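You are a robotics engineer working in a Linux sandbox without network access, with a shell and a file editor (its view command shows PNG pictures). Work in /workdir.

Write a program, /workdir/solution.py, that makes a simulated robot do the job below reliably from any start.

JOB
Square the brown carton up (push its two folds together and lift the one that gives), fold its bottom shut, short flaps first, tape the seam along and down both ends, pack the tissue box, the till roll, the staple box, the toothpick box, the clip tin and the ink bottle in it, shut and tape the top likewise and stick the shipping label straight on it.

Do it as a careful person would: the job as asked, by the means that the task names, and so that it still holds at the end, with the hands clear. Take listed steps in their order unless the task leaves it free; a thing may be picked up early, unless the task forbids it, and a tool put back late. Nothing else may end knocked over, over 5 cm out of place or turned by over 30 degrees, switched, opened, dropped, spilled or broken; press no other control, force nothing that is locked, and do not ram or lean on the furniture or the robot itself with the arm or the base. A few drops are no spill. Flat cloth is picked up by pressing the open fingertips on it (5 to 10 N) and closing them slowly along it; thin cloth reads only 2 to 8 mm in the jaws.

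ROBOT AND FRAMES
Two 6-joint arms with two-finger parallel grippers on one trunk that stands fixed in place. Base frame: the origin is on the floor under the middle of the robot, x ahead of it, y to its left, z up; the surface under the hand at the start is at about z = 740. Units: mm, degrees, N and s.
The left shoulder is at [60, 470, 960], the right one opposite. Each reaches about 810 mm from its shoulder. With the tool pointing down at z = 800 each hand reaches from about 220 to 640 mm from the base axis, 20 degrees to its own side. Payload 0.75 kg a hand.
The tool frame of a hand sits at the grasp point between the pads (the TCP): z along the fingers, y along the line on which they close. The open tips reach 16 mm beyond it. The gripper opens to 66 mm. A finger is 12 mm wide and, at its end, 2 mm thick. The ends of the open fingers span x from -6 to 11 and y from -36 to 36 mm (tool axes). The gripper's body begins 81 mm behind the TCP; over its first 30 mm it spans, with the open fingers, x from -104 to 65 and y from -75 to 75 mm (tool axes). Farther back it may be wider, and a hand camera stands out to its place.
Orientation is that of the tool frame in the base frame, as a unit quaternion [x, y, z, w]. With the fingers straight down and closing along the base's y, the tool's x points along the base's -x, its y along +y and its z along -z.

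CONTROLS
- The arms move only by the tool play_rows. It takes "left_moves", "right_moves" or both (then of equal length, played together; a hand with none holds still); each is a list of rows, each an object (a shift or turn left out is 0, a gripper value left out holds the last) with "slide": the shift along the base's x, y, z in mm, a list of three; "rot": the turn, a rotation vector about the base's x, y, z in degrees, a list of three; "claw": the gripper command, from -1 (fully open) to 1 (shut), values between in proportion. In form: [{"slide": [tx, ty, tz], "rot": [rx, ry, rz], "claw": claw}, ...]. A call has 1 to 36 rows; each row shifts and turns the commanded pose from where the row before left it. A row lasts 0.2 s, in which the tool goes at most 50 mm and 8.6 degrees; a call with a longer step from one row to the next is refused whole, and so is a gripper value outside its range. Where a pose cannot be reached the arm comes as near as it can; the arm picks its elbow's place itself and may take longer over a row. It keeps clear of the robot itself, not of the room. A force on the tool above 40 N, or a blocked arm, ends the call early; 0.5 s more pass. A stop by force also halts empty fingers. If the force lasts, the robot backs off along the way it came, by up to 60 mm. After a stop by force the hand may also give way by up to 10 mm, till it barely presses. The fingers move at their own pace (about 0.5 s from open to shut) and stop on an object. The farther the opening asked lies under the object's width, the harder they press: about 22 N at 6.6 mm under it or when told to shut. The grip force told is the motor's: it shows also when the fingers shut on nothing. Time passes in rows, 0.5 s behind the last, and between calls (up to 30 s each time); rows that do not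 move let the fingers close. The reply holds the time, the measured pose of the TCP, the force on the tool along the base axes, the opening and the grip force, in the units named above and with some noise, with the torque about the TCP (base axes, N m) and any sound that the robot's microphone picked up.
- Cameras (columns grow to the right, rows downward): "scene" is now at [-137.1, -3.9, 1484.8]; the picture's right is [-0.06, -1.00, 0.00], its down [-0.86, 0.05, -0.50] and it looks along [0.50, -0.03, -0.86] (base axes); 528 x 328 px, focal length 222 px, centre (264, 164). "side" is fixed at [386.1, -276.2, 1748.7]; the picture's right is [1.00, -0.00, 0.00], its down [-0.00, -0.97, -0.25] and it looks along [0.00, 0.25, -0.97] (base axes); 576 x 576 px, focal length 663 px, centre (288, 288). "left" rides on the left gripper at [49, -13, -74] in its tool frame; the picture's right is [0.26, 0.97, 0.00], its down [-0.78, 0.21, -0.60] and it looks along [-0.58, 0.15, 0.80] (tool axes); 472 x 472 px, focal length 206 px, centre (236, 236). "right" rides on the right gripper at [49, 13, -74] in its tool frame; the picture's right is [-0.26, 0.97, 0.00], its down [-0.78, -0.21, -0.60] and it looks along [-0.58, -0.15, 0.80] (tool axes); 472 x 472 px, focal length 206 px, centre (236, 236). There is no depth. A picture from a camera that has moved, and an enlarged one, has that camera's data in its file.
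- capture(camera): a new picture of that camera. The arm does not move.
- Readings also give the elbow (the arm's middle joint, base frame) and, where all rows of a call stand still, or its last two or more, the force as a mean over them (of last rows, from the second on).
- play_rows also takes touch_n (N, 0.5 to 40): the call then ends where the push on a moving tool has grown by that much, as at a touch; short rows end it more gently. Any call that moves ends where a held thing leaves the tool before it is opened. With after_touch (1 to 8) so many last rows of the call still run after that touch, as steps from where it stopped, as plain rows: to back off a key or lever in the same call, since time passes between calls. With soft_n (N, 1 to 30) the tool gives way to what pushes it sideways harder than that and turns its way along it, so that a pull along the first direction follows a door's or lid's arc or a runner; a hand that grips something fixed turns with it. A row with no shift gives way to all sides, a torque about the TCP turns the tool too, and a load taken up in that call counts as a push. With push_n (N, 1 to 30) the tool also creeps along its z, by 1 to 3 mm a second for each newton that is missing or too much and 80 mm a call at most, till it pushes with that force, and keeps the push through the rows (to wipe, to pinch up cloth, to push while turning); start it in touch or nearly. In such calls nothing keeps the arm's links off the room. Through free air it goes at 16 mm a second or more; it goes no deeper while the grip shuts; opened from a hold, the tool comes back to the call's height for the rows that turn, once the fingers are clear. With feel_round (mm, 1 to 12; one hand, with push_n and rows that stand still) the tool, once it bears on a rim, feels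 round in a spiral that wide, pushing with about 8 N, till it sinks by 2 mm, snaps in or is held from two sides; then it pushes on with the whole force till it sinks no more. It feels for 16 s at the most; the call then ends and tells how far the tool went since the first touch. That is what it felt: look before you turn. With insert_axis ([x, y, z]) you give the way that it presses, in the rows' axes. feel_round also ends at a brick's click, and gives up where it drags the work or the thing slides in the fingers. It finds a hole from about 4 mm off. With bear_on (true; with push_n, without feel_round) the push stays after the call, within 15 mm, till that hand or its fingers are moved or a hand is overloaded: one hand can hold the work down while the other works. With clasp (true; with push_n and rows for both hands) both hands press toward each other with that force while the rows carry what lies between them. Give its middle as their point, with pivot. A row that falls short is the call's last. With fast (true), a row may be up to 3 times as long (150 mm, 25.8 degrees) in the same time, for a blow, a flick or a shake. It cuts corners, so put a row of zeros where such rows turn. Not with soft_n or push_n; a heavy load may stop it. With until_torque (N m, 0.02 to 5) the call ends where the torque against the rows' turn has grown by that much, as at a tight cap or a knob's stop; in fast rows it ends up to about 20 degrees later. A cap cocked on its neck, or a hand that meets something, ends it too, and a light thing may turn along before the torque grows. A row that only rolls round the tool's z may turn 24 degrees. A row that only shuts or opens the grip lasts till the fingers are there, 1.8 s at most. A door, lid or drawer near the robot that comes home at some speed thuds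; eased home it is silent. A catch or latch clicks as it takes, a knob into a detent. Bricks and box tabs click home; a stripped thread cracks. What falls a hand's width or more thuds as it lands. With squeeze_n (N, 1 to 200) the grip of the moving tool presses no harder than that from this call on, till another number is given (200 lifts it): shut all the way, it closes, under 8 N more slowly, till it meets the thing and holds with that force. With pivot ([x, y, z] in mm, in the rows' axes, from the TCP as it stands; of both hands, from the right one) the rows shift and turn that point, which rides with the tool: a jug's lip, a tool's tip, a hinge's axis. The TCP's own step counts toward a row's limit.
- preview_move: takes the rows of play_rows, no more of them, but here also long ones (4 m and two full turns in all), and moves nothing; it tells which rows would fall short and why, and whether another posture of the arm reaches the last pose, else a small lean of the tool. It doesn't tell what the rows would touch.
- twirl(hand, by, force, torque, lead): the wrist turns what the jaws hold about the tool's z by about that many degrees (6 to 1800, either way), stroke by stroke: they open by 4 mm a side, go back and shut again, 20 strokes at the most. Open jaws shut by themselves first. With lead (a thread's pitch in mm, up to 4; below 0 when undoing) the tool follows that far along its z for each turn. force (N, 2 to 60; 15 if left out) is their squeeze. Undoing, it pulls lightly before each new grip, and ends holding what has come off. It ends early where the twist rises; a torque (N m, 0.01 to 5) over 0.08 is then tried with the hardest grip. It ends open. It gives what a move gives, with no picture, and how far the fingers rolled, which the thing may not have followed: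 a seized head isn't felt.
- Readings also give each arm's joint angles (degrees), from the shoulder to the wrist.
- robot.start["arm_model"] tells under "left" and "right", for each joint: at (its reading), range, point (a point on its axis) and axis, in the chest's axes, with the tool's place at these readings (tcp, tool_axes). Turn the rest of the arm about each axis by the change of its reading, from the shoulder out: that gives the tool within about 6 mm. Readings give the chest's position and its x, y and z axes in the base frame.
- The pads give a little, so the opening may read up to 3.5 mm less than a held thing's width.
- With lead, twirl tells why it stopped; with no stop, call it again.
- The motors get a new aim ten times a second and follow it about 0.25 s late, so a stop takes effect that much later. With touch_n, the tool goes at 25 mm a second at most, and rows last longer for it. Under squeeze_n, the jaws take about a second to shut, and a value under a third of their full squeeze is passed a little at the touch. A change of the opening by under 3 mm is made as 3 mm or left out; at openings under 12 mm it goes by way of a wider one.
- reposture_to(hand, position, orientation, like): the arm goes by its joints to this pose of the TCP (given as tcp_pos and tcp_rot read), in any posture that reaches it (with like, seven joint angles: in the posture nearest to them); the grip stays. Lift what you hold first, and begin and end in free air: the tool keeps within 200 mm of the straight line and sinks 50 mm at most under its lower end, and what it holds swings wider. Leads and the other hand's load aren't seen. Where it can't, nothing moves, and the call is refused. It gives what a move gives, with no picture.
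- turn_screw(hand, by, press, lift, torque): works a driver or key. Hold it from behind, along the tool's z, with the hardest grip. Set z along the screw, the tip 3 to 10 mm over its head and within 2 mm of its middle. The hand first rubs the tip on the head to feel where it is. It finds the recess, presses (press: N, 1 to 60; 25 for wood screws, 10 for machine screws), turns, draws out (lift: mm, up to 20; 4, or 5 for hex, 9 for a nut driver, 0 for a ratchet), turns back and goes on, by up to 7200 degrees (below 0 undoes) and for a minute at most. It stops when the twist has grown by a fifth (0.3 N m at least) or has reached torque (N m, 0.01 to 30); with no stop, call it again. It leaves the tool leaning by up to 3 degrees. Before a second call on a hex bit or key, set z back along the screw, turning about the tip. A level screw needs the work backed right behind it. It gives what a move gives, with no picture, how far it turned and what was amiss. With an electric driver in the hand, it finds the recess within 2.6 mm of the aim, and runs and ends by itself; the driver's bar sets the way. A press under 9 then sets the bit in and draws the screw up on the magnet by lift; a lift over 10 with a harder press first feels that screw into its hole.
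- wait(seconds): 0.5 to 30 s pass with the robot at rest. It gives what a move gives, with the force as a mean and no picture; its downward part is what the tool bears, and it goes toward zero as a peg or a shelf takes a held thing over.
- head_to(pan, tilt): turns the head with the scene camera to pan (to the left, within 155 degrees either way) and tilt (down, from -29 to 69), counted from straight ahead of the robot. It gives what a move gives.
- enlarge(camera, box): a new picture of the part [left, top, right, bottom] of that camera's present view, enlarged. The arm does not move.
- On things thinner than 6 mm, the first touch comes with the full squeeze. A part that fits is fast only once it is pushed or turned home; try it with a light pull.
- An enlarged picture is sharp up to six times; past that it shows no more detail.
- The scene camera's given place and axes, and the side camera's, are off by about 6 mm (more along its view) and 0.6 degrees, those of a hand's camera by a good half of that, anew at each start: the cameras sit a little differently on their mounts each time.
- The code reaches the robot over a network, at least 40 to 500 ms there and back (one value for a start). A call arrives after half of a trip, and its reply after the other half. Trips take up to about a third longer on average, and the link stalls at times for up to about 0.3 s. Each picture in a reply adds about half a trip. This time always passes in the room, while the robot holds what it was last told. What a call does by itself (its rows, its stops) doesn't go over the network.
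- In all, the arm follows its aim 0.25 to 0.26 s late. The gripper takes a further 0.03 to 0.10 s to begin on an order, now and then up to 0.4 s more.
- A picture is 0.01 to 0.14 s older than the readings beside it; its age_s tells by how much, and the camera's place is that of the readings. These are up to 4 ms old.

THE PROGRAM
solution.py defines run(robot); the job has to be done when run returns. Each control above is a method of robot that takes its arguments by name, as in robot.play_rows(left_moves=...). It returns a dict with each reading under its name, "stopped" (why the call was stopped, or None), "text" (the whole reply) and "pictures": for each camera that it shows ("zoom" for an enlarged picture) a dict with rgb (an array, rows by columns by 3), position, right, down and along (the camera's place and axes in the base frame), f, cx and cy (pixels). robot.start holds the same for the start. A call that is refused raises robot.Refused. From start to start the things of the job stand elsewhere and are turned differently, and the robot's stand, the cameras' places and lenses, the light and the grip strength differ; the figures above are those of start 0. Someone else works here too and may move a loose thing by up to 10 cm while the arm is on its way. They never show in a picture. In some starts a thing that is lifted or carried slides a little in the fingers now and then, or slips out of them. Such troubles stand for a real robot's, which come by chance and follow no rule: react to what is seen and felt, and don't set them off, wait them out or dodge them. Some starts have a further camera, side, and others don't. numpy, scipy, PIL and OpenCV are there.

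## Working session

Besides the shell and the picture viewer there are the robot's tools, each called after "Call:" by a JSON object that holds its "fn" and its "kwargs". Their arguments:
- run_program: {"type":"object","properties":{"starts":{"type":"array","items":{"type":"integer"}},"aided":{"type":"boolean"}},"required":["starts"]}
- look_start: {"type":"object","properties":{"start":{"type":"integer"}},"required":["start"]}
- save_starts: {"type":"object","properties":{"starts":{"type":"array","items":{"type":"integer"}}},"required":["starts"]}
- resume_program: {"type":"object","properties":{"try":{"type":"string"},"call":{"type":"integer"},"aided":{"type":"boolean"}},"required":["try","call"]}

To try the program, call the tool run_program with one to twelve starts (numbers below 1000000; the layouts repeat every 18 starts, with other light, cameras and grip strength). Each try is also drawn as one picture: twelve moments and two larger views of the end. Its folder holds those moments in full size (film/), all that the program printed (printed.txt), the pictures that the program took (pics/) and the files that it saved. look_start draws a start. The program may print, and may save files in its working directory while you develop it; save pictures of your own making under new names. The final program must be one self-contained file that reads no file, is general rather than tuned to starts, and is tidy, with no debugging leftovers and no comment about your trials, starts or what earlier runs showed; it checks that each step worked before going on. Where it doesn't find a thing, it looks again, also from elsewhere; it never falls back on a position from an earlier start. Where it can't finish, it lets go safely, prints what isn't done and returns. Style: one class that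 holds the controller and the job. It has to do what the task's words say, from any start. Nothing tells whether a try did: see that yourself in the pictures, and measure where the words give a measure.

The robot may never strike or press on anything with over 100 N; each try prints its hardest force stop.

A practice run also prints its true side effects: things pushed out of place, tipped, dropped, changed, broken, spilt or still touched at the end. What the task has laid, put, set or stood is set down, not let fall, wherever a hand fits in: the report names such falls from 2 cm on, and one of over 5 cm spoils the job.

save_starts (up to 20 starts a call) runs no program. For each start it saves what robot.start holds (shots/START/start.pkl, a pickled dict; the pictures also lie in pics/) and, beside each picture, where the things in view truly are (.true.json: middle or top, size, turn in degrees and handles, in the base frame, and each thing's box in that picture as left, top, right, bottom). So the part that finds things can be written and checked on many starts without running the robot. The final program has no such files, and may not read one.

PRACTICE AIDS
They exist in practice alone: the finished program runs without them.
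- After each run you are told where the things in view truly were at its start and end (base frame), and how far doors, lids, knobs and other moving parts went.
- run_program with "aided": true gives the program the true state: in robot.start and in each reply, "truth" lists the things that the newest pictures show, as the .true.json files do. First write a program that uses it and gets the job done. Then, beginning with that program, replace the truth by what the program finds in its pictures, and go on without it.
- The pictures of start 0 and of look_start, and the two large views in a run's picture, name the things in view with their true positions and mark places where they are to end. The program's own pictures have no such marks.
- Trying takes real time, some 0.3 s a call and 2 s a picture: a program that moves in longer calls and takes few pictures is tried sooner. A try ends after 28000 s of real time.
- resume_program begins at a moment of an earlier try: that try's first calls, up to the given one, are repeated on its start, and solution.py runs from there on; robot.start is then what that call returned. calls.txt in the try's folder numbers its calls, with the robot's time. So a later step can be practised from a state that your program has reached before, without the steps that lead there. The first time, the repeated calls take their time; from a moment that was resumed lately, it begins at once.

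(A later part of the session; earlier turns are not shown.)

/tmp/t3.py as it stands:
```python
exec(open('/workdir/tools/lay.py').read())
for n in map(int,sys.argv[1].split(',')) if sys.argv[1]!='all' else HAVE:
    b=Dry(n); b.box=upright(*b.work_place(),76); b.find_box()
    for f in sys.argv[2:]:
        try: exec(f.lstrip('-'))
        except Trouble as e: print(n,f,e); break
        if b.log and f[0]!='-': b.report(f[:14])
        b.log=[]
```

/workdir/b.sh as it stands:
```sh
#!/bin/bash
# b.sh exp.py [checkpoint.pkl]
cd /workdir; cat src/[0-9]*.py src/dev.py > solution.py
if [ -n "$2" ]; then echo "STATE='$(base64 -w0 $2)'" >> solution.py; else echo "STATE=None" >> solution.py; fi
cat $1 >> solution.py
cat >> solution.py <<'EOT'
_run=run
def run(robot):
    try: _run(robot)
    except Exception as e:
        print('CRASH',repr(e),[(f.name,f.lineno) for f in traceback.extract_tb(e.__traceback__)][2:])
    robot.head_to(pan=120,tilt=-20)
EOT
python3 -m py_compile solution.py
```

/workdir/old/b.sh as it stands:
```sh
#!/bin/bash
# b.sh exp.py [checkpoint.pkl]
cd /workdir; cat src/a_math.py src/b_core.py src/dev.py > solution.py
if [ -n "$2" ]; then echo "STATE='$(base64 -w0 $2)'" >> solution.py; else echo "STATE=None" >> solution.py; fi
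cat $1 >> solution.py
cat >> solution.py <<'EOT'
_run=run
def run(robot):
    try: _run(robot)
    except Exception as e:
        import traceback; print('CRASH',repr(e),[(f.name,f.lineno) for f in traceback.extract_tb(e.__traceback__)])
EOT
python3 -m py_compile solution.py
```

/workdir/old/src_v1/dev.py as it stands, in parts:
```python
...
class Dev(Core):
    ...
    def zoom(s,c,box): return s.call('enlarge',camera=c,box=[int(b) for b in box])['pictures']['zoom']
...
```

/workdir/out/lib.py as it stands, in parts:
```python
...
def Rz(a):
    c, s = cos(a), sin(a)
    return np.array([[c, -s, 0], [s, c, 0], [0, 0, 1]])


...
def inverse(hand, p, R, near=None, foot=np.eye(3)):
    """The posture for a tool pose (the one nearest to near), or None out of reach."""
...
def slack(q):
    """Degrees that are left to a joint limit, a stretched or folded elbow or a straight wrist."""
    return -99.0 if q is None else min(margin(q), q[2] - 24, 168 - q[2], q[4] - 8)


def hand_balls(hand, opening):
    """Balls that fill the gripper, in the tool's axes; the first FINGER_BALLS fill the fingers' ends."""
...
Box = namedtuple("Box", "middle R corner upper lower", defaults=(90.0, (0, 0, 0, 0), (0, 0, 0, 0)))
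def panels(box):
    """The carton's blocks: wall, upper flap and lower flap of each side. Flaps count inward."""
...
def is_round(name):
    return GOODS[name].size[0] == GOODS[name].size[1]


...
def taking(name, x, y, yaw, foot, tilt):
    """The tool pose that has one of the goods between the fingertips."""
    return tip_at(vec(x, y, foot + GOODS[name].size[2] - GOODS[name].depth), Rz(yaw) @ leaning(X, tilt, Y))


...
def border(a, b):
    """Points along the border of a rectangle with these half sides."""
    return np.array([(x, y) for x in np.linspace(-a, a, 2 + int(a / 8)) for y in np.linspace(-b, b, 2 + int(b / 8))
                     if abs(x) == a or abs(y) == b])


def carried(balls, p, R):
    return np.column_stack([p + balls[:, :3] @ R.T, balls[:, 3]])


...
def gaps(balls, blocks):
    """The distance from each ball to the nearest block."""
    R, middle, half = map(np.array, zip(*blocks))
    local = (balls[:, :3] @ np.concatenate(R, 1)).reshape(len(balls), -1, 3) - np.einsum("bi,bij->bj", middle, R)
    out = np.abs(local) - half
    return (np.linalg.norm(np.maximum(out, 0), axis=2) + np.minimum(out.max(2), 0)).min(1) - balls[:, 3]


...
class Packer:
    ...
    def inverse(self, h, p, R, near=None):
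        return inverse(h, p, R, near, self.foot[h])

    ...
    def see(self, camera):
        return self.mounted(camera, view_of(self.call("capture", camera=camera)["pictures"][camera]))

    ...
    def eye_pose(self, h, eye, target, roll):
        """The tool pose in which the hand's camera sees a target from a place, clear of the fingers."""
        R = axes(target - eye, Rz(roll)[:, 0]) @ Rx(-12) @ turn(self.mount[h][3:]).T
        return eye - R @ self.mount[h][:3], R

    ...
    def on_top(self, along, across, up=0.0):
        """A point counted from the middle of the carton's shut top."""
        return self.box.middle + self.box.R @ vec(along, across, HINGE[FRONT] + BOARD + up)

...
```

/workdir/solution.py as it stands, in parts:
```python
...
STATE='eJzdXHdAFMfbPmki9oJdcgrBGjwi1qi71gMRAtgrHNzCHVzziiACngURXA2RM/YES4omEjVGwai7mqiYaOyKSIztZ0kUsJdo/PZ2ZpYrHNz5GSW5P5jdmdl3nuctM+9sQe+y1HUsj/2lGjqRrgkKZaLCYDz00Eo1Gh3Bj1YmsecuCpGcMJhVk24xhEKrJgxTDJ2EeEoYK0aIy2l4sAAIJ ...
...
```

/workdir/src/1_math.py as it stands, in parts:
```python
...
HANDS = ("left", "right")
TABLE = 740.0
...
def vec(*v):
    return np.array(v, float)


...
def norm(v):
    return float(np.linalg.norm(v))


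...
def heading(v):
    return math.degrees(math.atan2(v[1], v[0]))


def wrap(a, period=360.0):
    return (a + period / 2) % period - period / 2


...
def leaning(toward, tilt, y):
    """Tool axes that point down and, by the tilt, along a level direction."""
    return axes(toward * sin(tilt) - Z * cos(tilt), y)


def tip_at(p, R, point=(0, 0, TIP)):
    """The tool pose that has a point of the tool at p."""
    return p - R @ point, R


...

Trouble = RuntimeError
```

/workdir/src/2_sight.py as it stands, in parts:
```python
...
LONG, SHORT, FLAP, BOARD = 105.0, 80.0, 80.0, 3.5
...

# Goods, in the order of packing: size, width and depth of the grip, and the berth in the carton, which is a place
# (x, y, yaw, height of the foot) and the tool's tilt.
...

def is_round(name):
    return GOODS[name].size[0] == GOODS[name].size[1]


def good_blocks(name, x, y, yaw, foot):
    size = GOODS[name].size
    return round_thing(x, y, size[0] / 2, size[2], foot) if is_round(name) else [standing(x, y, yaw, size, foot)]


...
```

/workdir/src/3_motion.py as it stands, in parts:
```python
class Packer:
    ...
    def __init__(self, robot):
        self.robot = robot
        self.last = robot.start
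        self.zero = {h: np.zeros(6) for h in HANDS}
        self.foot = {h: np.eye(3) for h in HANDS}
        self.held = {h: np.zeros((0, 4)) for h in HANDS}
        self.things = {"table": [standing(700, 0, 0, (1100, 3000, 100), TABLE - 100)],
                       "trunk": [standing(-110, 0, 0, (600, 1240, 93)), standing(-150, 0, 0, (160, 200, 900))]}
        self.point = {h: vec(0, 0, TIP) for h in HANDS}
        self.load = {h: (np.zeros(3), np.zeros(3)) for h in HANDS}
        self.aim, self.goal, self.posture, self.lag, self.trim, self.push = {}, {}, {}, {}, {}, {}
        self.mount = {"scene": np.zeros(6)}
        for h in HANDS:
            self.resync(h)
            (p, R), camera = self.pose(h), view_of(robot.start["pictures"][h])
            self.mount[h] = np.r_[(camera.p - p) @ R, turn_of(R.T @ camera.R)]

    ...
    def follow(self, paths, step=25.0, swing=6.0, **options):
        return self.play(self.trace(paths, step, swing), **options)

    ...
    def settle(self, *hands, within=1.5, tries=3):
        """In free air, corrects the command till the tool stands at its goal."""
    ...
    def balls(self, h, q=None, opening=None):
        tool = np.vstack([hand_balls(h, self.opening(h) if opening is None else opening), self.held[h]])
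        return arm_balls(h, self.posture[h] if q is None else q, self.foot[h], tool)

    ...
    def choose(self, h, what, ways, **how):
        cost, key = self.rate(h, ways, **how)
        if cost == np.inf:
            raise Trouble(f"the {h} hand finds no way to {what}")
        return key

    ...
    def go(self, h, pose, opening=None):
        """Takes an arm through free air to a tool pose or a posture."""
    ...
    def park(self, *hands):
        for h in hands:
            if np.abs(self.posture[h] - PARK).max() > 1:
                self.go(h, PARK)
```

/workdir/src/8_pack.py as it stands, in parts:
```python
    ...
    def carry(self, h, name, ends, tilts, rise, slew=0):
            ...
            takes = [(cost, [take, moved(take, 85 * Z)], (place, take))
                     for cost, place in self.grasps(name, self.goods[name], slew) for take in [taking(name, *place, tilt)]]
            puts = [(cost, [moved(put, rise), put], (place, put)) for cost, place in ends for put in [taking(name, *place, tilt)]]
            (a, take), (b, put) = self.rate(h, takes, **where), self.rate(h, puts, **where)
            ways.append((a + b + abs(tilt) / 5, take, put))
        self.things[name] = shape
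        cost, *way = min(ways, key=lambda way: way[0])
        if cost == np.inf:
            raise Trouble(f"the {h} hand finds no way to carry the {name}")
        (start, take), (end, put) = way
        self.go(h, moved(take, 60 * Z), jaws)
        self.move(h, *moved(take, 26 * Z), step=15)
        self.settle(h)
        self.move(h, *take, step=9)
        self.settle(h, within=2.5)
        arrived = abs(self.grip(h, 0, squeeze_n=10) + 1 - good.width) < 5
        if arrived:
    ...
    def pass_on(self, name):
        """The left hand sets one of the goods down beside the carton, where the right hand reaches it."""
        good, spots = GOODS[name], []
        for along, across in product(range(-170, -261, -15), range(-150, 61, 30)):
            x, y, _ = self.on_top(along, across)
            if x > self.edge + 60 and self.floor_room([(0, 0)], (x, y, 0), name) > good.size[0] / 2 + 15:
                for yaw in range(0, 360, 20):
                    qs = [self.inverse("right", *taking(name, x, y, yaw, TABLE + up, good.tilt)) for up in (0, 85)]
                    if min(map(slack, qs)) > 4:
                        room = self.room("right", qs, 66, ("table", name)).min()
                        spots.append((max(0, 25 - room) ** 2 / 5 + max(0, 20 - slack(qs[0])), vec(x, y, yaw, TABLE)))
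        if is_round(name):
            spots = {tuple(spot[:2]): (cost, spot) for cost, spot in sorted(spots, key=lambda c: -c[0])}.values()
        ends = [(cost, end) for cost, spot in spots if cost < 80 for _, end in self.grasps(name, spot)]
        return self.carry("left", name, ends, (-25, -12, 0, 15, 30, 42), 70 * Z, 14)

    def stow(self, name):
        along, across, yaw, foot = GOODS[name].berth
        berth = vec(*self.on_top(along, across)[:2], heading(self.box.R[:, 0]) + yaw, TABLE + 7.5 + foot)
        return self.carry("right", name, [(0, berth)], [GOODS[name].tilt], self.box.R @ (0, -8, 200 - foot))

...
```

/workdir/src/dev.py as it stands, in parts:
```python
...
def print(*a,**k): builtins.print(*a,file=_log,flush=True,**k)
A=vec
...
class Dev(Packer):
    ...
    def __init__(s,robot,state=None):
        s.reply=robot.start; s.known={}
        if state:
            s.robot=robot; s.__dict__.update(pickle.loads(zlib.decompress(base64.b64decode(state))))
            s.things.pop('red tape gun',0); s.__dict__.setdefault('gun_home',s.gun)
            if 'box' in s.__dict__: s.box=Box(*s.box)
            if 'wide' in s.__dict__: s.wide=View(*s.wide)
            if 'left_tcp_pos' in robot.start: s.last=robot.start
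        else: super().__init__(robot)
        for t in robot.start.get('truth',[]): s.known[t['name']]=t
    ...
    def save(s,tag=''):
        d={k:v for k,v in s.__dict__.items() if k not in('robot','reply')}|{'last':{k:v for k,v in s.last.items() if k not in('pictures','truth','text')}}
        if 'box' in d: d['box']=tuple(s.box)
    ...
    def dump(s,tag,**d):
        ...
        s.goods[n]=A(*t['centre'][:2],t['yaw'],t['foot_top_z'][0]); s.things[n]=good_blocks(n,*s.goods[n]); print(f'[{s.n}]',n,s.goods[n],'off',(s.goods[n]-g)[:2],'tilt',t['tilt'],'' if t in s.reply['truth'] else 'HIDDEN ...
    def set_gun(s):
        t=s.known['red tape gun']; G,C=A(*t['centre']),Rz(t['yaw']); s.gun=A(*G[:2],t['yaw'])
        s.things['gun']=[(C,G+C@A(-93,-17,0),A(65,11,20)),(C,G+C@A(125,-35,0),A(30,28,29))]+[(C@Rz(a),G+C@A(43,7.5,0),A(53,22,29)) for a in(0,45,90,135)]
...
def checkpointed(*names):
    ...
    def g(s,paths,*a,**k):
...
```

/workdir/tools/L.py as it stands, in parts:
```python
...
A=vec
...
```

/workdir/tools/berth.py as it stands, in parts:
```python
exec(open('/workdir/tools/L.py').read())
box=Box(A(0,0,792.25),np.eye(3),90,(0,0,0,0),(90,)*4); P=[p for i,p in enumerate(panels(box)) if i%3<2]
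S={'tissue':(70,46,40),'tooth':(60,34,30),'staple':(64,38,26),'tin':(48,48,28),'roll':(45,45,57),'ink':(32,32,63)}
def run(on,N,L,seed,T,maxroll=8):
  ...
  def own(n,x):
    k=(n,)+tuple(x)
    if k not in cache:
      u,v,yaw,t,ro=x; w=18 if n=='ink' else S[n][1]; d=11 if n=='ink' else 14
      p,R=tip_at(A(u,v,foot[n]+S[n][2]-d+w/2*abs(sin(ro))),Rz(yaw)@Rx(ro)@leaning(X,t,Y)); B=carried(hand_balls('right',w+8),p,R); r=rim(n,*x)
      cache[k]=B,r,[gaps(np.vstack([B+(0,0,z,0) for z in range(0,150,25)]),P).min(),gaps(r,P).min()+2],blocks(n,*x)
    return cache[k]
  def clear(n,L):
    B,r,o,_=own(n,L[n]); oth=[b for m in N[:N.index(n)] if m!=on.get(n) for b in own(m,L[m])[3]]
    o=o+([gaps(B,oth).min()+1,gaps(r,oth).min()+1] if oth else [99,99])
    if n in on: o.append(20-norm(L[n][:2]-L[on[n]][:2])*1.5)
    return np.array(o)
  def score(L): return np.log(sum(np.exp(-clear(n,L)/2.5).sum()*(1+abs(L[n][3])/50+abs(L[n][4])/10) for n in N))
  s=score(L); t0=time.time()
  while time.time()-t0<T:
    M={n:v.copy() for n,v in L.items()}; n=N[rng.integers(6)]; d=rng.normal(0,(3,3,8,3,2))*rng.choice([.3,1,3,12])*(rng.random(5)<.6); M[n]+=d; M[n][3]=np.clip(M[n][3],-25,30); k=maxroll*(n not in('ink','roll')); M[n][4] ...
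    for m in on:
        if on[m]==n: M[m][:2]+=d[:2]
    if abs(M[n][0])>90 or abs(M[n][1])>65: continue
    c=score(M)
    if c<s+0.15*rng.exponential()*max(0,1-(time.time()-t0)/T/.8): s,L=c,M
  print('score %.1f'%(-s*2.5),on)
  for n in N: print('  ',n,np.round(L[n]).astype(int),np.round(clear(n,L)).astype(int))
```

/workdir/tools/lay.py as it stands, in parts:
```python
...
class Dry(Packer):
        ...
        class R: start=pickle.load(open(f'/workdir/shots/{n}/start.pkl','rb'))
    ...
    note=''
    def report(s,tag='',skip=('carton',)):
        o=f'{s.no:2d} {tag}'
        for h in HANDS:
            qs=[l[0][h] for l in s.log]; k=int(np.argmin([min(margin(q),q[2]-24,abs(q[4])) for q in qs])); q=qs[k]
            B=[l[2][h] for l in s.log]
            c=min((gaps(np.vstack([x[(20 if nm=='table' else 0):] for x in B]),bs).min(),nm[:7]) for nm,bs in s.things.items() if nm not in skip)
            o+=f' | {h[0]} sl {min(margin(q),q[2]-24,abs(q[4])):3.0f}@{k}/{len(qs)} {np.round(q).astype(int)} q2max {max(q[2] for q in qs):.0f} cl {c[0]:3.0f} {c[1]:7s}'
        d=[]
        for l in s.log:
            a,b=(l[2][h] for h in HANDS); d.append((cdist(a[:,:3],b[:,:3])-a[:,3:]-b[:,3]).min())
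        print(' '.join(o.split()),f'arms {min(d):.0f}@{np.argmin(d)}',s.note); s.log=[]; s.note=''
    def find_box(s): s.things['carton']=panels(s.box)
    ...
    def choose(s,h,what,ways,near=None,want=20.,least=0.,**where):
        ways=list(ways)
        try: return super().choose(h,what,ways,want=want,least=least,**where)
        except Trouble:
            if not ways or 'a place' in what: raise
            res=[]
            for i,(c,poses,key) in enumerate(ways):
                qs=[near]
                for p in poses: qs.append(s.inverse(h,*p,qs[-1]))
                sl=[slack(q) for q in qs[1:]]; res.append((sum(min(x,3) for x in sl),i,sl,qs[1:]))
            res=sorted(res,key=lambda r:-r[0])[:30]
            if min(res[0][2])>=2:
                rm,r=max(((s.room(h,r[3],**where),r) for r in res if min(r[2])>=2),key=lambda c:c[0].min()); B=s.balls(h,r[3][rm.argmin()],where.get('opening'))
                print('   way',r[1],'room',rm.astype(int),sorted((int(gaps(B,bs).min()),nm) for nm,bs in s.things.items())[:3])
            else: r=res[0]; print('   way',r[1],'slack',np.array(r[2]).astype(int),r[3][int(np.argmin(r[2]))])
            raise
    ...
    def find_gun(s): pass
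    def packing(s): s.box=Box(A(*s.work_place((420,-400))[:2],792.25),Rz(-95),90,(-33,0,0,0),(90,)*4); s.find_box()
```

```bash
cd /workdir && python3 - <<'E'
p='tools/berth.py'; s=open(p).read()
s=s.replace("gaps(r,P).min()+2],blocks","gaps(r,P).min()+2,3+min(slack(inverse('right',A(420,y,z)+Rz(-95)@p,Rz(-95)@R)) for y in(-170,-330) for z in(0,940-foot[n]))],blocks").replace("-25,30)","-25,32)")
open(p,'w').write(s)
E
cat > /tmp/b1.py <<'E'
exec(open('/workdir/tools/berth.py').read())
k=int(sys.argv[1])
C=[(-62,35,135,28,0),(62,35,45,28,0),(-62,-38,225,28,0),(65,-42,315,25,0)]
if k==0:
  run({},['tin','staple','tooth','tissue','roll','ink'],dict(zip(['tissue','staple','tooth','tin'],C),roll=(0,-20,90,20,0),ink=(0,50,90,20,0)),0,130,0)
  run({},['tin','staple','tooth','tissue','roll','ink'],dict(zip(['tin','staple','tooth','roll'],C),tissue=(0,0,135,20,0),ink=(0,60,90,20,0)),0,130,0)
else:
  run({},['tin','staple','tooth','tissue','roll','ink'],dict(zip(['tin','staple','tooth','ink'],C),tissue=(0,-20,90,20,0),roll=(0,50,90,20,0)),0,130,0)
  run({'tin':'tissue'},['staple','tooth','tissue','tin','roll','ink'],dict(zip(['tissue','staple','tooth'],C),tin=C[0],roll=(20,-30,90,0,0),ink=(0,50,90,20,0)),0,130,0)
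E
(python3 /tmp/b1.py 0 > /tmp/o0 & python3 /tmp/b1.py 1 > /tmp/o1; wait); cat /tmp/o0 /tmp/o1
```

```text
score 2.6 {}
   tin [ 64 -30 329  32   0] [ 8 19  9 99 99]
   staple [35 34 38 32  0] [13 13 28 10 27]
   tooth [ -10  -31 1303   30    0] [13 18 34 11 15]
   tissue [-48  23 137  24   0] [11 17 10 18 13]
   roll [ -74  -30 -146   32    0] [11 11 33 13 11]
   ink [-11  55  86  32   0] [14 11 16 15 11]
score 2.7 {}
   tin [-39  28 144  27   0] [12 31 11 99 99]
   staple [56 33 41 31  0] [13 14 32 20 36]
   tooth [-64 -37 589  31   0] [ 8 11 27 15 13]
   tissue [  3 -29 239  27   0] [ 8 11 32 11 10]
   roll [ 71 -26 329  29   0] [10 14 10 20 13]
   ink [   8   52 -297   32    0] [16 14 31 26 13]
score 2.3 {}
   tin [ 7 31 44 29  0] [12 28 28 99 99]
   staple [ 55 -25 -30  29   0] [10 15 10 15 15]
   tooth [-35 -31 215  32   0] [12 20 33 15 19]
   tissue [ -35  -31 -145   32    0] [12 12 35 10  6]
   roll [-69  19 -27 -25   0] [ 8 16 19 14 17]
   ink [ 67  37 403  32   0] [17 24 38 31 21]
score 3.9 {'tin': 'tissue'}
   staple [ 58 -26 -29  30   0] [ 9 12 10 99 99]
   tooth [-61 -32 221  32   0] [12 12 29 32 49]
   tissue [-11  24 864  24   0] [12 19 15 15 18]
   tin [-13  24 134  20   0] [17 34 19 28 29 17]
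   roll [ -4 -47 -91  31   0] [10 13 16 14 11]
   ink [71 32 40 29  0] [15 20 39 16 23]
```

```bash
cd /workdir && python3 - <<'E'
p='tools/berth.py'; s=open(p).read()
a=s.index("  s=score(L); t0"); b=s.index("  print('score")
s=s[:a]+'''  from scipy.optimize import minimize
  W=A(1,1,2,1)
  un=lambda x:{n:np.r_[x[4*i:4*i+4]*W,0] for i,n in enumerate(N)}
  f=minimize(lambda x:score(un(x)),np.concatenate([L[n][:4]/W for n in N]),method='L-BFGS-B',bounds=[(-90,90),(-65,65),(None,None),(-25,33)]*6,options=dict(maxiter=T,eps=.05))
  s,L=f.fun,un(f.x)
  if -s*2.5<2.8: return
'''+s[b:]
open(p,'w').write(s)
E
cat > /tmp/b1.py <<'E'
exec(open('/workdir/tools/berth.py').read())
k=int(sys.argv[1]); rng=np.random.default_rng(k)
C=[(-62,35,135,28,0),(62,35,45,28,0),(-62,-38,225,28,0),(65,-42,315,25,0)]
t0=time.time()
while time.time()-t0<280:
  N=list(rng.permutation(['tin','staple','tooth']))+['tissue','roll','ink']
  slots=C+[(0,38,rng.choice([50,90,130]),28,0),(0,-38,rng.choice([230,270,310]),28,0)]
  run({},N,dict(zip(rng.permutation(N),slots)),0,40,0)
E
(python3 /tmp/b1.py 0 > /tmp/o0 & python3 /tmp/b1.py 1 > /tmp/o1; wait); cat /tmp/o0 /tmp/o1 | paste - - - - - - - | sort -k2 -n -r | head -4 | tr '\t' '\n'
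```

```text
(no output)
```

```bash
cd /workdir && sed -i 's/<2.8: return/<0.5: return/' tools/berth.py && sed -i 's/<280/<150/' /tmp/b1.py && (python3 /tmp/b1.py 0 > /tmp/o0 & python3 /tmp/b1.py 1 > /tmp/o1; wait); cat /tmp/o0 /tmp/o1 | grep -c score; cat /tmp/o0 /tmp/o1 | paste - - - - - - - | sort -k2 -n -r | head -3 | tr '\t' '\n'
```

```text
10
score 2.0 {}
   staple [ 59 -28 328  31   0] [11 11  8 99 99]
   tooth [20 37 45 32  0] [11 11 29 11 24]
   tin [-65 -40 224  33   0] [10 18 28 24 62]
   tissue [-52  24 133  24   0] [ 9 14  9 10  9]
   roll [ -9 -38 270  28   0] [10 21 16 12 12]
   ink [71 28 41 28  0] [12 20 38 22 11]
score 1.8 {}
   staple [-57  34 143  29   0] [ 9 13  9 99 99]
   tooth [-64 -37 232  30   0] [ 7 11 27 15 12]
   tin [ 66 -28 330  33   0] [10 18 10 30 75]
   tissue [  1 -28 239  27   0] [ 9 13 33  9  9]
   roll [61 34 44 29  0] [14 23 36 19 18]
   ink [  3  40 132  23   0] [10 26 15 14 10]
score 1.6 {}
   tooth [ -8  20 141  22   0] [10 30 13 99 99]
   tin [-63 -34 219  33   0] [12 20 29 18 37]
   staple [61 39 38 33  0] [ 9  9 31 12 12]
   tissue [ 54 -33 327  33   0] [ 9 10  7 10  8]
   roll [-74  28 148  30   0] [10 10 14 21 12]
   ink [-14 -35 270  26   0] [14 31 17 15 12]
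```

```bash
cd /workdir && cat > /tmp/b1.py <<'E'
exec(open('/workdir/tools/berth.py').read())
from itertools import permutations
k=int(sys.argv[1])
C=[(-62,30,140,28,0),(60,32,45,28,0),(-58,-30,220,28,0),[(0,-45,270,25,0),(0,0,45,10,0)][k]]
for pm in permutations(['tissue','staple','roll','ink']):
  if pm[3] not in('roll','ink'): continue
  L=dict(zip(pm,C)); L['tin']=L['tissue']; L['tooth']=L['staple']
  run({'tin':'tissue','tooth':'staple'},['tissue','staple','tooth','tin']+(['roll','ink'] if pm[3]=='ink' else ['ink','roll']),L,0,40,0)
E
(python3 /tmp/b1.py 0 > /tmp/o0 & python3 /tmp/b1.py 1 > /tmp/o1; wait); cat /tmp/o0 /tmp/o1 | paste - - - - - - - | sort -k2 -n -r | head -4 | tr '\t' '\n'
```

```text
score 6.3 {'tin': 'tissue', 'tooth': 'staple'}
   tissue [52 25 50 26  0] [12 15 31 99 99]
   staple [-45  25 145  25   0] [12 23 12 16 22]
   tooth [-42  26 139  23   0] [14 24 16 33 22 16]
   tin [51 28 46 24  0] [16 30 36 29 37 15]
   roll [-57 -43 231  31   0] [14 17 31 13 22]
   ink [  2 -43 260  29   0] [16 23 21 18 22]
score 5.5 {'tin': 'tissue', 'tooth': 'staple'}
   tissue [52 27 44 27  0] [12 14 34 99 99]
   staple [-52 -32 218  30   0] [13 16 31 17 50]
   tooth [-51 -34 230  29   0] [17 15 32 49 51 17]
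   tin [52 29 45 25  0] [16 29 37 51 65 17]
   roll [-61  35 136  25   0] [10 23 12 12 18]
   ink [ 11 -49 265  29   0] [13 17 18 14 20]
score 5.4 {'tin': 'tissue', 'tooth': 'staple'}
   tissue [53 27 45 27  0] [12 14 33 99 99]
   staple [-51  28 145  28   0] [12 19 11 16 27]
   tooth [-53  30 138  24   0] [14 19 14 38 32 16]
   tin [54 31 45 27  0] [15 27 37 34 51 14]
   ink [-65 -33 222  28   0] [16 26 34 15 24]
   roll [  5 -39 255  29   0] [11 20 24 13 24]
score 4.8 {'tin': 'tissue', 'tooth': 'staple'}
   tissue [-55 -28 230  28   0] [12 12 29 99 99]
   staple [54 31 38 30  0] [13 16 32 18 52]
   tooth [56 32 46 27  0] [16 17 35 51 54 17]
   tin [-57 -32 227  30   0] [14 26 33 44 74 13]
   ink [-58  42 132  25   0] [12 24 12 13 15]
   roll [ 18 -43 269  30   0] [10 16 14 12 21]
```

```bash
cd /workdir && python3 - <<'E'
p='src/2_sight.py'; s=open(p).read()
a=s.index('# Goods, in the order'); b=s.index('def is_round')
s=s[:a]+'''# Goods: size, width and depth of the grip, the berth in the carton (x, y, yaw), and the one that it lies on there.
Good = namedtuple("Good", "size width depth berth on", defaults=(None,))
GOODS = {"staple box": Good((64, 38, 26), 38, 14, (-52, -32, 220)),
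         "toothpick box": Good((60, 34, 30), 34, 15, (-52, -32, 222), "staple box"),
         "tissue box": Good((70, 46, 40), 46, 16, (52, 27, 45)),
         "clip tin": Good((48, 48, 28), 48, 15, (52, 27, 45), "tissue box"),
         "till roll": Good((45, 45, 57), 45, 16, (-54, 38, 128)),
         "ink bottle": Good((32, 32, 63), 18, 11, (22, -45, 278))}
STOWING_TILT = 28


'''+s[b:]
open(p,'w').write(s)
p='src/8_pack.py'; s=open(p).read()
a=s.index('    def stow')
s=s[:a]+'''    def swivel(self, name):
        """Pushes one end of a box that lies across the left arm's reach, so that it turns."""
        (x, y, yaw, foot), (a, b, c), ways = self.goods[name], GOODS[name].size, []
        for spin, end, tilt in product((90, -90), (1, -1), (30, 38, 46)):
            C = Rz(yaw + spin)
            poses = [tip_at(vec(x, y, foot + c / 2) + C @ (ahead - b / 2, end * (a / 2 - 7 - inward), up), C @ leaning(X, tilt, Y))
                     for ahead, inward, up in ((-16, 0, 60), (-16, 0, 0), (0, 0, 0), (24, -2, 0), (10, -8, 60))]
            ways.append((tilt / 5, poses, (poses, -end)))
        poses, sense = self.choose("left", f"turn the {name}", ways, want=10, opening=0, touching=(name, "goods board", "table"))
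        self.go("left", poses[0], 0)
        self.settle("left")
        self.follow({"left": poses[1:]}, step=6)
        self.goods[name] = vec(x, y, yaw + 42 * sense, foot)

    def stow(self, name):
        (along, across, yaw), on = GOODS[name].berth, GOODS[name].on
        foot = TABLE + 2 * BOARD + (GOODS[on].size[2] if on else 0)
        berth = vec(*self.on_top(along, across)[:2], heading(self.box.R[:, 0]) + yaw, foot)
        if self.carry("right", name, [(0, berth)], [STOWING_TILT], Z * (TABLE + 205 - foot)):
            self.packed.append(name)

    def pack_next(self):
        ready = [name for name, good in GOODS.items() if name not in self.packed and good.on in self.packed + [None]]
        for step, name in product((self.stow, self.pass_on, self.swivel), ready):
            with suppress(NoWay):
                return step(name)
        raise Trouble(f"no hand reaches the {ready[0]}")

    def pack(self):
        for _ in range(30):
            self.park(*HANDS)
            self.find_box()
            self.find_goods()
            if len(self.packed) == len(GOODS):
                return
            self.pack_next()
        raise Trouble("the goods do not stay in the fingers")
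'''
s=s.replace("good.tilt","STOWING_TILT").replace('raise Trouble(f"the {h} hand finds no way to carry','raise NoWay(f"the {h} hand finds no way to carry')
open(p,'w').write(s)
p='src/1_math.py'; s=open(p).read()
s=s.replace("Trouble = RuntimeError","Trouble, NoWay = RuntimeError, NotImplementedError")
open(p,'w').write(s)
p='src/3_motion.py'; s=open(p).read()
s=s.replace('raise Trouble(f"the {h} hand finds no way to {what}")','raise NoWay(f"the {h} hand finds no way to {what}")').replace('        self.mount = {"scene"','        self.goods, self.packed = {}, []\n        self.mount = {"scene"')
open(p,'w').write(s)
p='src/dev.py'; s=open(p).read()
s=s.replace("s.__dict__.setdefault('gun_home',s.gun)","s.__dict__.setdefault('gun_home',s.gun); s.__dict__.setdefault('goods',{}); s.__dict__.setdefault('packed',[])")
s=s.replace("    def set_gun(s):","""    def find_goods(s):
        s.dump('goods',view=s.zoom(A(470,90,770),260),guess=dict(s.goods),packed=list(s.packed),box=tuple(s.box),balls=np.vstack([s.balls(h) for h in HANDS]))
        for n in GOODS:
            t=s.known[n]; g=s.goods.get(n); p=A(*t['centre'][:2],t['yaw'],t['foot_top_z'][0])
            if g is None or t in s.reply['truth']:
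                if g is not None and norm((p-g)[:2])>.1: print(f'[{s.n}]',n,p,'off',(p-g)[:2],'%.0f'%wrap(p[2]-g[2],180),'tilt',t['tilt'])
                s.goods[n]=p; s.things[n]=good_blocks(n,*p)
    def set_gun(s):""")
open(p,'w').write(s)
p='tools/lay.py'; s=open(p).read()
s+='''    def find_goods(s):
        for n in GOODS: t=s.known[n]; s.goods.setdefault(n,A(*t['centre'][:2],t['yaw'],748)); s.things[n]=good_blocks(n,*s.goods[n])
    def carry(s,h,n,*a,**k): s.width=GOODS[n].width; r=super().carry(h,n,*a,**k); s.note+=f' {h[0]}:{n[:3]}'; return r
    def swivel(s,n): super().swivel(n); s.note+=f' SW:{n[:3]}'
'''
s=s.replace("(-33,0,0,0)","(0,0,0,0)").replace("skip=('carton',)","skip=('carton',*GOODS)")
open(p,'w').write(s)
E
cp /tmp/t3.py tools/t3.py
cat > dry.sh <<'E'
#!/bin/bash
# dry.sh stmts... : Dry on all layouts, 2 procs
cd /workdir; L=$(python3 -c "
import glob
H=sorted({int(f.split('start')[1].split('/')[0])%18 for f in glob.glob('/workdir/runs/*/d_*_gun.pkl')})
print(','.join(map(str,H[::2])),','.join(map(str,H[1::2])))")
export OMP_NUM_THREADS=1
python3 tools/t3.py ${L% *} "$@" > /tmp/o0 2>&1 & python3 tools/t3.py ${L#* } "$@" > /tmp/o1 2>&1; wait; cat /tmp/o0 /tmp/o1
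E
chmod +x dry.sh; time ./dry.sh "-b.packing()" 'b.pack()'
```

```text
0 b.pack() | l sl 14@123/875 [ 35 56 54 15 64 -73] q2max 108 cl -2 table | r sl 6@458/875 [59 64 42 -7 46 14] q2max 110 cl 5 table arms 327@37  r:sta l:too r:too l:tis r:tis r:cli l:til r:til l:ink r:ink
2 b.pack() the goods do not stay in the fingers
4 b.pack() | l sl 14@121/995 [ 29 56 56 25 55 112] q2max 109 cl -2 table | r sl 5@29/995 [ 53 65 40 23 56 -53] q2max 108 cl 5 table arms 355@36  r:sta l:too r:too l:tis r:tis l:cli r:cli l:til r:til l:ink r:ink
6 b.pack() the goods do not stay in the fingers
8 b.pack() | l sl 19@41/1026 [61 51 66 0 63 61] q2max 108 cl -2 table | r sl 8@965/1026 [ 24 15 73 11 118 -156] q2max 115 cl 5 table arms 385@548  l:sta r:sta l:too r:too l:tis r:tis l:cli r:cli l:til r:til l:ink r:ink
10 b.pack() the goods do not stay in the fingers
   way 1 room [47 -3  4 15 60] [(-3, 'clip tin'), (10, 'goods board'), (12, 'staple box')]
   way 1 room [47 -3  4 15 60] [(-3, 'clip tin'), (10, 'goods board'), (12, 'staple box')]
   way 1 room [47 -3  4 15 60] [(-3, 'clip tin'), (10, 'goods board'), (12, 'staple box')]
   way 1 room [47 -3  4 15 60] [(-3, 'clip tin'), (10, 'goods board'), (12, 'staple box')]
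   way 1 room [47 -3  4 15 60] [(-3, 'clip tin'), (10, 'goods board'), (12, 'staple box')]
   way 1 room [47 -3  4 15 60] [(-3, 'clip tin'), (10, 'goods board'), (12, 'staple box')]
   way 1 room [47 -3  4 15 60] [(-3, 'clip tin'), (10, 'goods board'), (12, 'staple box')]
   way 1 room [47 -3  4 15 60] [(-3, 'clip tin'), (10, 'goods board'), (12, 'staple box')]
   way 1 room [47 -3  4 15 60] [(-3, 'clip tin'), (10, 'goods board'), (12, 'staple box')]
   way 1 room [47 -3  4 15 60] [(-3, 'clip tin'), (10, 'goods board'), (12, 'staple box')]
   way 1 room [47 -3  4 15 60] [(-3, 'clip tin'), (10, 'goods board'), (12, 'staple box')]
   way 1 room [47 -3  4 15 60] [(-3, 'clip tin'), (10, 'goods board'), (12, 'staple box')]
   way 1 room [47 -3  4 15 60] [(-3, 'clip tin'), (10, 'goods board'), (12, 'staple box')]
   way 1 room [47 -3  4 15 60] [(-3, 'clip tin'), (10, 'goods board'), (12, 'staple box')]
   way 1 room [47 -3  4 15 60] [(-3, 'clip tin'), (10, 'goods board'), (12, 'staple box')]
   way 1 room [47 -3  4 15 60] [(-3, 'clip tin'), (10, 'goods board'), (12, 'staple box')]
   way 1 room [47 -3  4 15 60] [(-3, 'clip tin'), (10, 'goods board'), (12, 'staple box')]
   way 1 room [47 -3  4 15 60] [(-3, 'clip tin'), (10, 'goods board'), (12, 'staple box')]
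   way 1 room [47 -3  4 15 60] [(-3, 'clip tin'), (10, 'goods board'), (12, 'staple box')]
   way 1 room [47 -3  4 15 60] [(-3, 'clip tin'), (10, 'goods board'), (12, 'staple box')]
   way 1 room [47 -3  4 15 60] [(-3, 'clip tin'), (10, 'goods board'), (12, 'staple box')]
   way 1 room [47 -3  4 15 60] [(-3, 'clip tin'), (10, 'goods board'), (12, 'staple box')]
   way 1 room [47 -3  4 15 60] [(-3, 'clip tin'), (10, 'goods board'), (12, 'staple box')]
   way 1 room [47 -3  4 15 60] [(-3, 'clip tin'), (10, 'goods board'), (12, 'staple box')]
   way 1 room [47 -3  4 15 60] [(-3, 'clip tin'), (10, 'goods board'), (12, 'staple box')]
   way 1 room [47 -3  4 15 60] [(-3, 'clip tin'), (10, 'goods board'), (12, 'staple box')]
13 b.pack() the goods do not stay in the fingers
1 b.pack() the goods do not stay in the fingers
3 b.pack() | l sl 27@37/1012 [59 43 81 0 56 79] q2max 124 cl -2 table | r sl 2@951/1012 [ 36 30 49 18 124 -140] q2max 108 cl 5 table arms 360@935  l:sta r:sta l:too r:too l:tis r:tis l:cli r:cli l:til r:til l:ink r:ink
5 b.pack() | l sl 8@25/1071 [ 44 62 47 -21 47 44] q2max 108 cl -2 table | r sl 2@1028/1071 [ 13 30 102 5 76 -173] q2max 125 cl 5 table arms 318@744  l:sta r:sta l:too r:too l:tis r:tis l:cli r:cli l:til r:til l:ink r:ink
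7 b.pack() | l sl 7@125/858 [ 33 63 46 31 62 -77] q2max 108 cl -2 table | r sl 8@797/858 [ 23 14 74 10 118 -157] q2max 116 cl 5 table arms 346@37  r:sta l:too r:too l:tis r:tis r:cli l:til r:til l:ink r:ink
9 b.pack() | l sl 7@23/1036 [ 33 63 45 -25 51 53] q2max 108 cl -2 table | r sl 7@975/1036 [ 26 17 70 12 119 -153] q2max 113 cl 5 table arms 400@892  l:sta r:sta l:too r:too l:tis r:tis l:cli r:cli l:til r:til l:ink r:ink
11 b.pack() the goods do not stay in the fingers
16 b.pack() | l sl 11@78/1112 [ 64 59 53 -14 45 -149] q2max 119 cl -2 table | r sl 4@1069/1112 [ 15 31 101 6 76 -171] q2max 123 cl 5 table arms 350@643  l:sta r:sta l:too r:too l:tis r:tis l:cli r:cli l:til r:til l:ink r:ink
real	2m5.677s
user	3m18.215s
sys	0m1.177s
```

```bash
cd /workdir && cat > /tmp/b2.py <<'E'
exec(open('/workdir/tools/L.py').read())
from scipy.optimize import minimize
box=Box(A(0,0,792.25),np.eye(3),90,(0,0,0,0),(90,)*4); P=[p for i,p in enumerate(panels(box)) if i%3<2]
N=list(GOODS); base=[n for n in N if not GOODS[n].on]
def un(x):
    L={n:np.r_[x[3*i:3*i+3],747] for i,n in enumerate(base)}
    for n in N:
        if GOODS[n].on: L[n]=L[GOODS[n].on]+(0,0,0,GOODS[GOODS[n].on].size[2])
    return L
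def clear(n,L):
    g=GOODS[n]; p,R=taking(n,*L[n],T); B=carried(hand_balls('right',g.width+8),p,R)
    b=np.array([Rz(a)[:2,0]*g.size[0]/2 for a in range(0,360,20)]) if is_round(n) else border(g.size[0]/2,g.size[1]/2)
    r=carried(np.column_stack([b,np.zeros((len(b),2))]),A(*L[n][:2],L[n][3]+10),Rz(L[n][2]))
    oth=[b for m in N if m not in(n,g.on) and GOODS[m].on!=n for b in good_blocks(m,*L[m])]
    return A(gaps(np.vstack([B+(0,0,z,0) for z in range(0,150,25)]),P).min(),gaps(r,P).min()+2,gaps(B,oth).min()+1,gaps(r,oth).min()+1,3+min(slack(inverse('right',A(420,y,z)+Rz(-95)@p,Rz(-95)@R)) for y in(-150,-260,-365) for z in(0,945-L[n][3])))
for T in(24,28):
  for x0 in([-52,-32,220,52,27,45,-54,38,128,5,-45,255],[-52,32,140,52,27,45,-57,-43,230,5,-45,255]):
    f=minimize(lambda x:np.log(sum(np.exp(-clear(n,un(x))/2.5).sum() for n in N)),x0,method='L-BFGS-B',options=dict(maxiter=40,eps=.05)); L=un(f.x)
    print(T,-f.fun*2.5)
    for n in N: print('  ',n,np.round(L[n][:3]),np.round(clear(n,L)))
E
python3 /tmp/b2.py
```

```text
24 -10.120507218750355
   staple box [-52. -32. 220.] [  2.  15. -10.  13.  30.]
   toothpick box [-52. -32. 220.] [10. 18.  1. 16. 33.]
   tissue box [52. 27. 45.] [ 6. 14. 19. 35. 29.]
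   clip tin [52. 27. 45.] [15. 31. 39. 47. 33.]
   till roll [-54.  38. 128.] [ 4. 22. 15. 16. 11.]
   ink bottle [  5. -45. 255.] [ 9. 21.  9. 13. 21.]
24 1.0146504670963081
   staple box [-43.  27. 145.] [ 8. 21.  3. 18. 12.]
   toothpick box [-43.  27. 145.] [ 9. 24. 12. 21. 16.]
   tissue box [52. 25. 42.] [ 7. 14.  9. 18. 31.]
   clip tin [52. 25. 42.] [13. 31. 27. 38. 35.]
   till roll [-67. -40. 224.] [ 4. 18. 11. 28. 31.]
   ink bottle [  9. -45. 256.] [ 9. 21. 23. 28. 20.]
28 -5.2925661138785385
   staple box [-52. -29. 223.] [11. 17. -5. 21. 28.]
   toothpick box [-52. -29. 223.] [13. 20.  8. 23. 31.]
   tissue box [52. 29. 43.] [13. 12. 14. 32. 32.]
   clip tin [52. 29. 43.] [13. 29. 34. 48. 35.]
   till roll [-65.  42. 134.] [ 7. 18. 15. 22. 10.]
   ink bottle [ 13. -49. 267.] [12. 17. 16. 26. 12.]
28 1.850472450476033
   staple box [-44.  30. 146.] [ 8. 18.  5. 23.  9.]
   toothpick box [-44.  30. 146.] [ 8. 21. 15. 26. 13.]
   tissue box [56. 31. 44.] [11. 10.  8. 23. 31.]
   clip tin [56. 31. 44.] [15. 27. 28. 43. 34.]
   till roll [-68. -40. 223.] [ 7. 17. 10. 31. 31.]
   ink bottle [  9. -60. 259.] [10.  7. 32. 42. 17.]
```

```bash
cd /workdir && sed -i 's/for m in N if m not in(n,g.on) and GOODS\[m\].on!=n/for m in N[:N.index(n)] if m!=g.on/; s/for b in good_blocks(m,\*L\[m\])\]/for b in good_blocks(m,*L[m])]+[standing(500,0,0,(1,1,1))]/; s/for T in(24,28)/for T in(28,30)/; s/method=.L-BFGS-B.,options=dict(maxiter=40,eps=.05)/method="Powell",options=dict(maxfev=1500,xtol=.3)/' /tmp/b2.py && python3 /tmp/b2.py
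```

```text
28 5.688782967807126
   staple box [-51. -28. 223.] [ 12.  18. 468. 515.  28.]
   toothpick box [-51. -28. 223.] [ 12.  21. 476. 520.  31.]
   tissue box [54. 28. 47.] [13. 12. 17. 48. 29.]
   clip tin [54. 28. 47.] [13. 29. 46. 63. 32.]
   till roll [-61.  39. 133.] [11. 20. 13. 17.  9.]
   ink bottle [  6. -50. 258.] [12. 16. 13. 21. 19.]
28 5.708343766079109
   staple box [-47.  27. 147.] [ 11.  22. 469. 511.   9.]
   toothpick box [-47.  27. 147.] [ 11.  25. 476. 515.  13.]
   tissue box [52. 29. 37.] [13. 13. 11. 21. 31.]
   clip tin [52. 29. 37.] [12. 29. 31. 42. 35.]
   till roll [-58. -38. 230.] [12. 21. 13. 20. 30.]
   ink bottle [  0. -39. 256.] [18. 27. 19. 22. 20.]
30 5.584510416613691
   staple box [-46. -31. 222.] [ 13.  15. 462. 511.  29.]
   toothpick box [-46. -31. 222.] [ 13.  18. 468. 515.  32.]
   tissue box [53. 30. 37.] [12. 12. 13. 49. 31.]
   clip tin [53. 30. 37.] [12. 28. 42. 62. 34.]
   till roll [-70.  31. 144.] [12. 14. 11. 22. 10.]
   ink bottle [ 11. -52. 266.] [14. 14. 12. 20. 13.]
30 5.263997255336936
   staple box [-52.  28. 147.] [ 11.  18. 471. 516.   9.]
   toothpick box [-52.  28. 147.] [ 11.  20. 478. 521.  11.]
   tissue box [52. 29. 35.] [12. 14. 11. 26. 30.]
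   clip tin [52. 29. 35.] [12. 29. 32. 47. 33.]
   till roll [-58. -41. 230.] [13. 19. 11. 21. 29.]
   ink bottle [ -1. -44. 255.] [17. 22. 18. 20. 20.]
```

```bash
cd /workdir && python3 - <<'E'
p='src/2_sight.py'; s=open(p).read()
for a,b in (("(-52, -32, 220)","(-51, -28, 223)"),("(-52, -32, 222)","(-51, -28, 223)"),("(52, 27, 45)","(54, 28, 47)"),("(-54, 38, 128)","(-61, 39, 133)"),("(22, -45, 278)","(5, -49, 257)")): s=s.replace(a,b)
s=s.replace("# Goods: size, width and depth of the grip, the berth in the carton (x, y, yaw), and the one that it lies on there.","# Goods in the order of packing: size, width and depth of the grip, berth in the carton (x, y, yaw), and what is under it.")
open(p,'w').write(s)
p='src/8_pack.py'; s=open(p).read()
a=s.index('    def pack_next'); b=s.index('    def pack(self)')
s=s[:a]+'''    def pack_next(self):
        """Stows the next of the goods, or else does what brings that nearer."""
        name, *later = (name for name in GOODS if name not in self.packed)
        later.sort(key=lambda other: norm((self.goods[other] - self.goods[name])[:2]))
        steps = [(self.stow, name), (self.pass_on, name)] + [(self.swivel, name)] * (not is_round(name))
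        for step, thing in steps + [(self.pass_on, other) for other in later]:
            with suppress(NoWay):
                return step(thing)
        raise Trouble(f"no hand reaches the {name}")

'''+s[b:]
open(p,'w').write(s)
E
sed -i "s/if not ways or 'a place' in what: raise/if not ways or 'turn the' in what: raise/" tools/lay.py
time ./dry.sh "-b.packing()" 'b.pack()'
```

```text
0 b.pack() | l sl 14@123/868 [ 35 56 54 15 64 -73] q2max 108 cl -2 table | r sl 6@458/868 [59 64 42 -7 46 14] q2max 108 cl 5 table arms 327@37  r:sta l:too r:too l:tis r:tis r:cli l:til r:til l:ink r:ink
2 b.pack() | l sl 20@45/754 [ 61 50 69 7 47 -22] q2max 124 cl -2 table | r sl 10@696/754 [ 14 18 70 16 116 -144] q2max 119 cl 5 table arms 330@677  l:sta r:sta r:too l:tis r:tis r:cli r:til r:ink
4 b.pack() | l sl 14@121/988 [ 29 56 56 25 55 112] q2max 109 cl -2 table | r sl 5@29/988 [ 53 65 40 23 56 -53] q2max 108 cl 5 table arms 355@36  r:sta l:too r:too l:tis r:tis l:cli r:cli l:til r:til l:ink r:ink
6 b.pack() | l sl 14@39/792 [62 56 56 0 68 22] q2max 117 cl -2 table | r sl 9@468/792 [ 65 61 49 5 43 -10] q2max 113 cl 5 table arms 302@475  l:sta r:sta r:too l:tis r:tis r:cli r:til l:ink r:ink
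8 b.pack() | l sl 19@41/1019 [61 51 66 0 63 61] q2max 108 cl -2 table | r sl 13@817/1019 [ 31 25 114 14 13 -20] q2max 114 cl 5 table arms 385@549  l:sta r:sta l:too r:too l:tis r:tis l:cli r:cli l:til r:til l:ink r:ink
10 b.pack() | l sl 15@335/806 [63 55 55 0 70 43] q2max 112 cl -2 table | r sl 4@481/806 [65 66 39 -5 47 10] q2max 110 cl 5 table arms 308@488  l:sta r:sta r:too l:tis r:tis r:cli r:til l:ink r:ink
13 b.pack() the goods do not stay in the fingers
1 b.pack() | l sl 21@41/876 [ 60 49 69 0 62 -20] q2max 124 cl -2 table | r sl 5@197/876 [ 74 65 39 -29 68 81] q2max 113 cl 5 table arms 332@204  l:sta r:sta r:too l:tis r:tis l:cli r:cli r:til l:ink r:ink
3 b.pack() | l sl 27@37/1006 [59 43 81 0 56 79] q2max 124 cl -2 table | r sl 12@948/1006 [ 35 25 57 24 114 -120] q2max 108 cl 5 table arms 360@935  l:sta r:sta l:too r:too l:tis r:tis l:cli r:cli l:til r:til l:ink r:ink
5 b.pack() | l sl 8@25/1065 [ 44 62 47 -21 47 44] q2max 108 cl -2 table | r sl 12@1007/1065 [ 10 7 84 14 114 -149] q2max 123 cl 5 table arms 318@743  l:sta r:sta l:too r:too l:tis r:tis l:cli r:cli l:til r:til l:ink r:ink
7 b.pack() | l sl 7@126/851 [ 33 63 46 31 62 -77] q2max 108 cl -2 table | r sl 9@461/851 [53 61 49 3 42 -7] q2max 115 cl 5 table arms 346@37  r:sta l:too r:too l:tis r:tis r:cli l:til r:til l:ink r:ink
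9 b.pack() | l sl 7@23/1033 [ 33 63 45 -25 51 53] q2max 108 cl -2 table | r sl 14@975/1033 [ 24 14 75 20 112 -133] q2max 111 cl 5 table arms 400@896  l:sta r:sta l:too r:too l:tis r:tis l:cli r:cli l:til r:til l:ink r:ink
11 b.pack() the goods do not stay in the fingers
16 b.pack() | l sl 11@78/1103 [ 64 59 53 -14 45 -149] q2max 119 cl -2 table | r sl 13@1045/1103 [ 12 7 83 15 113 -146] q2max 122 cl 5 table arms 350@641  l:sta r:sta l:too r:too l:tis r:tis l:cli r:cli l:til r:til l:ink r:ink
real	0m52.848s
user	1m41.271s
sys	0m0.927s
```

```bash
cd /workdir && sed -i 's/print(n,f,e); break/print(n,f,e,b.note[:150]); break/' tools/t3.py && cat > e.py <<'E'
def run(robot):
    b=Dev(robot,STATE); b.box=b.box._replace(lower=(90,)*4)
    checkpointed('pack_next')
    b.pack()
    b.go('right',b.eye_pose('right',b.on_top(0,-20,180),b.on_top(0,0,-90),180),66); b.see('right'); b.park('right'); b.save()
E
./b.sh e.py runs/086_start10/ck_349.pkl; python3 tools/t3.py 11,13 "-b.packing()" 'b.find_goods();print(b.goods)' 'b.pack()'
```

```text
{'staple box': array([ 670.,  131., -159.,  748.]), 'toothpick box': array([ 614.,  276., -159.,  748.]), 'tissue box': array([ 579.,   96., -159.,  748.]), 'clip tin': array([642., 204., 111., 748.]), 'till roll': array([523., 242., 111., 748.]), 'ink bottle': array([551., 169., 111., 748.])}
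11 b.pack() the goods do not stay in the fingers  l:cli SW:sta SW:sta SW:sta SW:sta SW:sta SW:sta SW:sta SW:sta SW:sta SW:sta SW:sta SW:sta SW:sta SW:sta SW:sta SW:sta SW:sta SW:sta SW:sta SW:sta SW:
{'staple box': array([ 704.,  195., -115.,  748.]), 'toothpick box': array([ 563.,  260., -115.,  748.]), 'tissue box': array([ 664.,  107., -115.,  748.]), 'clip tin': array([634., 228., 155., 748.]), 'till roll': array([522., 172., 155., 748.]), 'ink bottle': array([593., 139., 155., 748.])}
13 b.pack() the goods do not stay in the fingers  l:cli SW:sta SW:sta SW:sta SW:sta SW:sta SW:sta SW:sta SW:sta SW:sta SW:sta SW:sta SW:sta SW:sta SW:sta SW:sta SW:sta SW:sta SW:sta SW:sta SW:sta SW:
```

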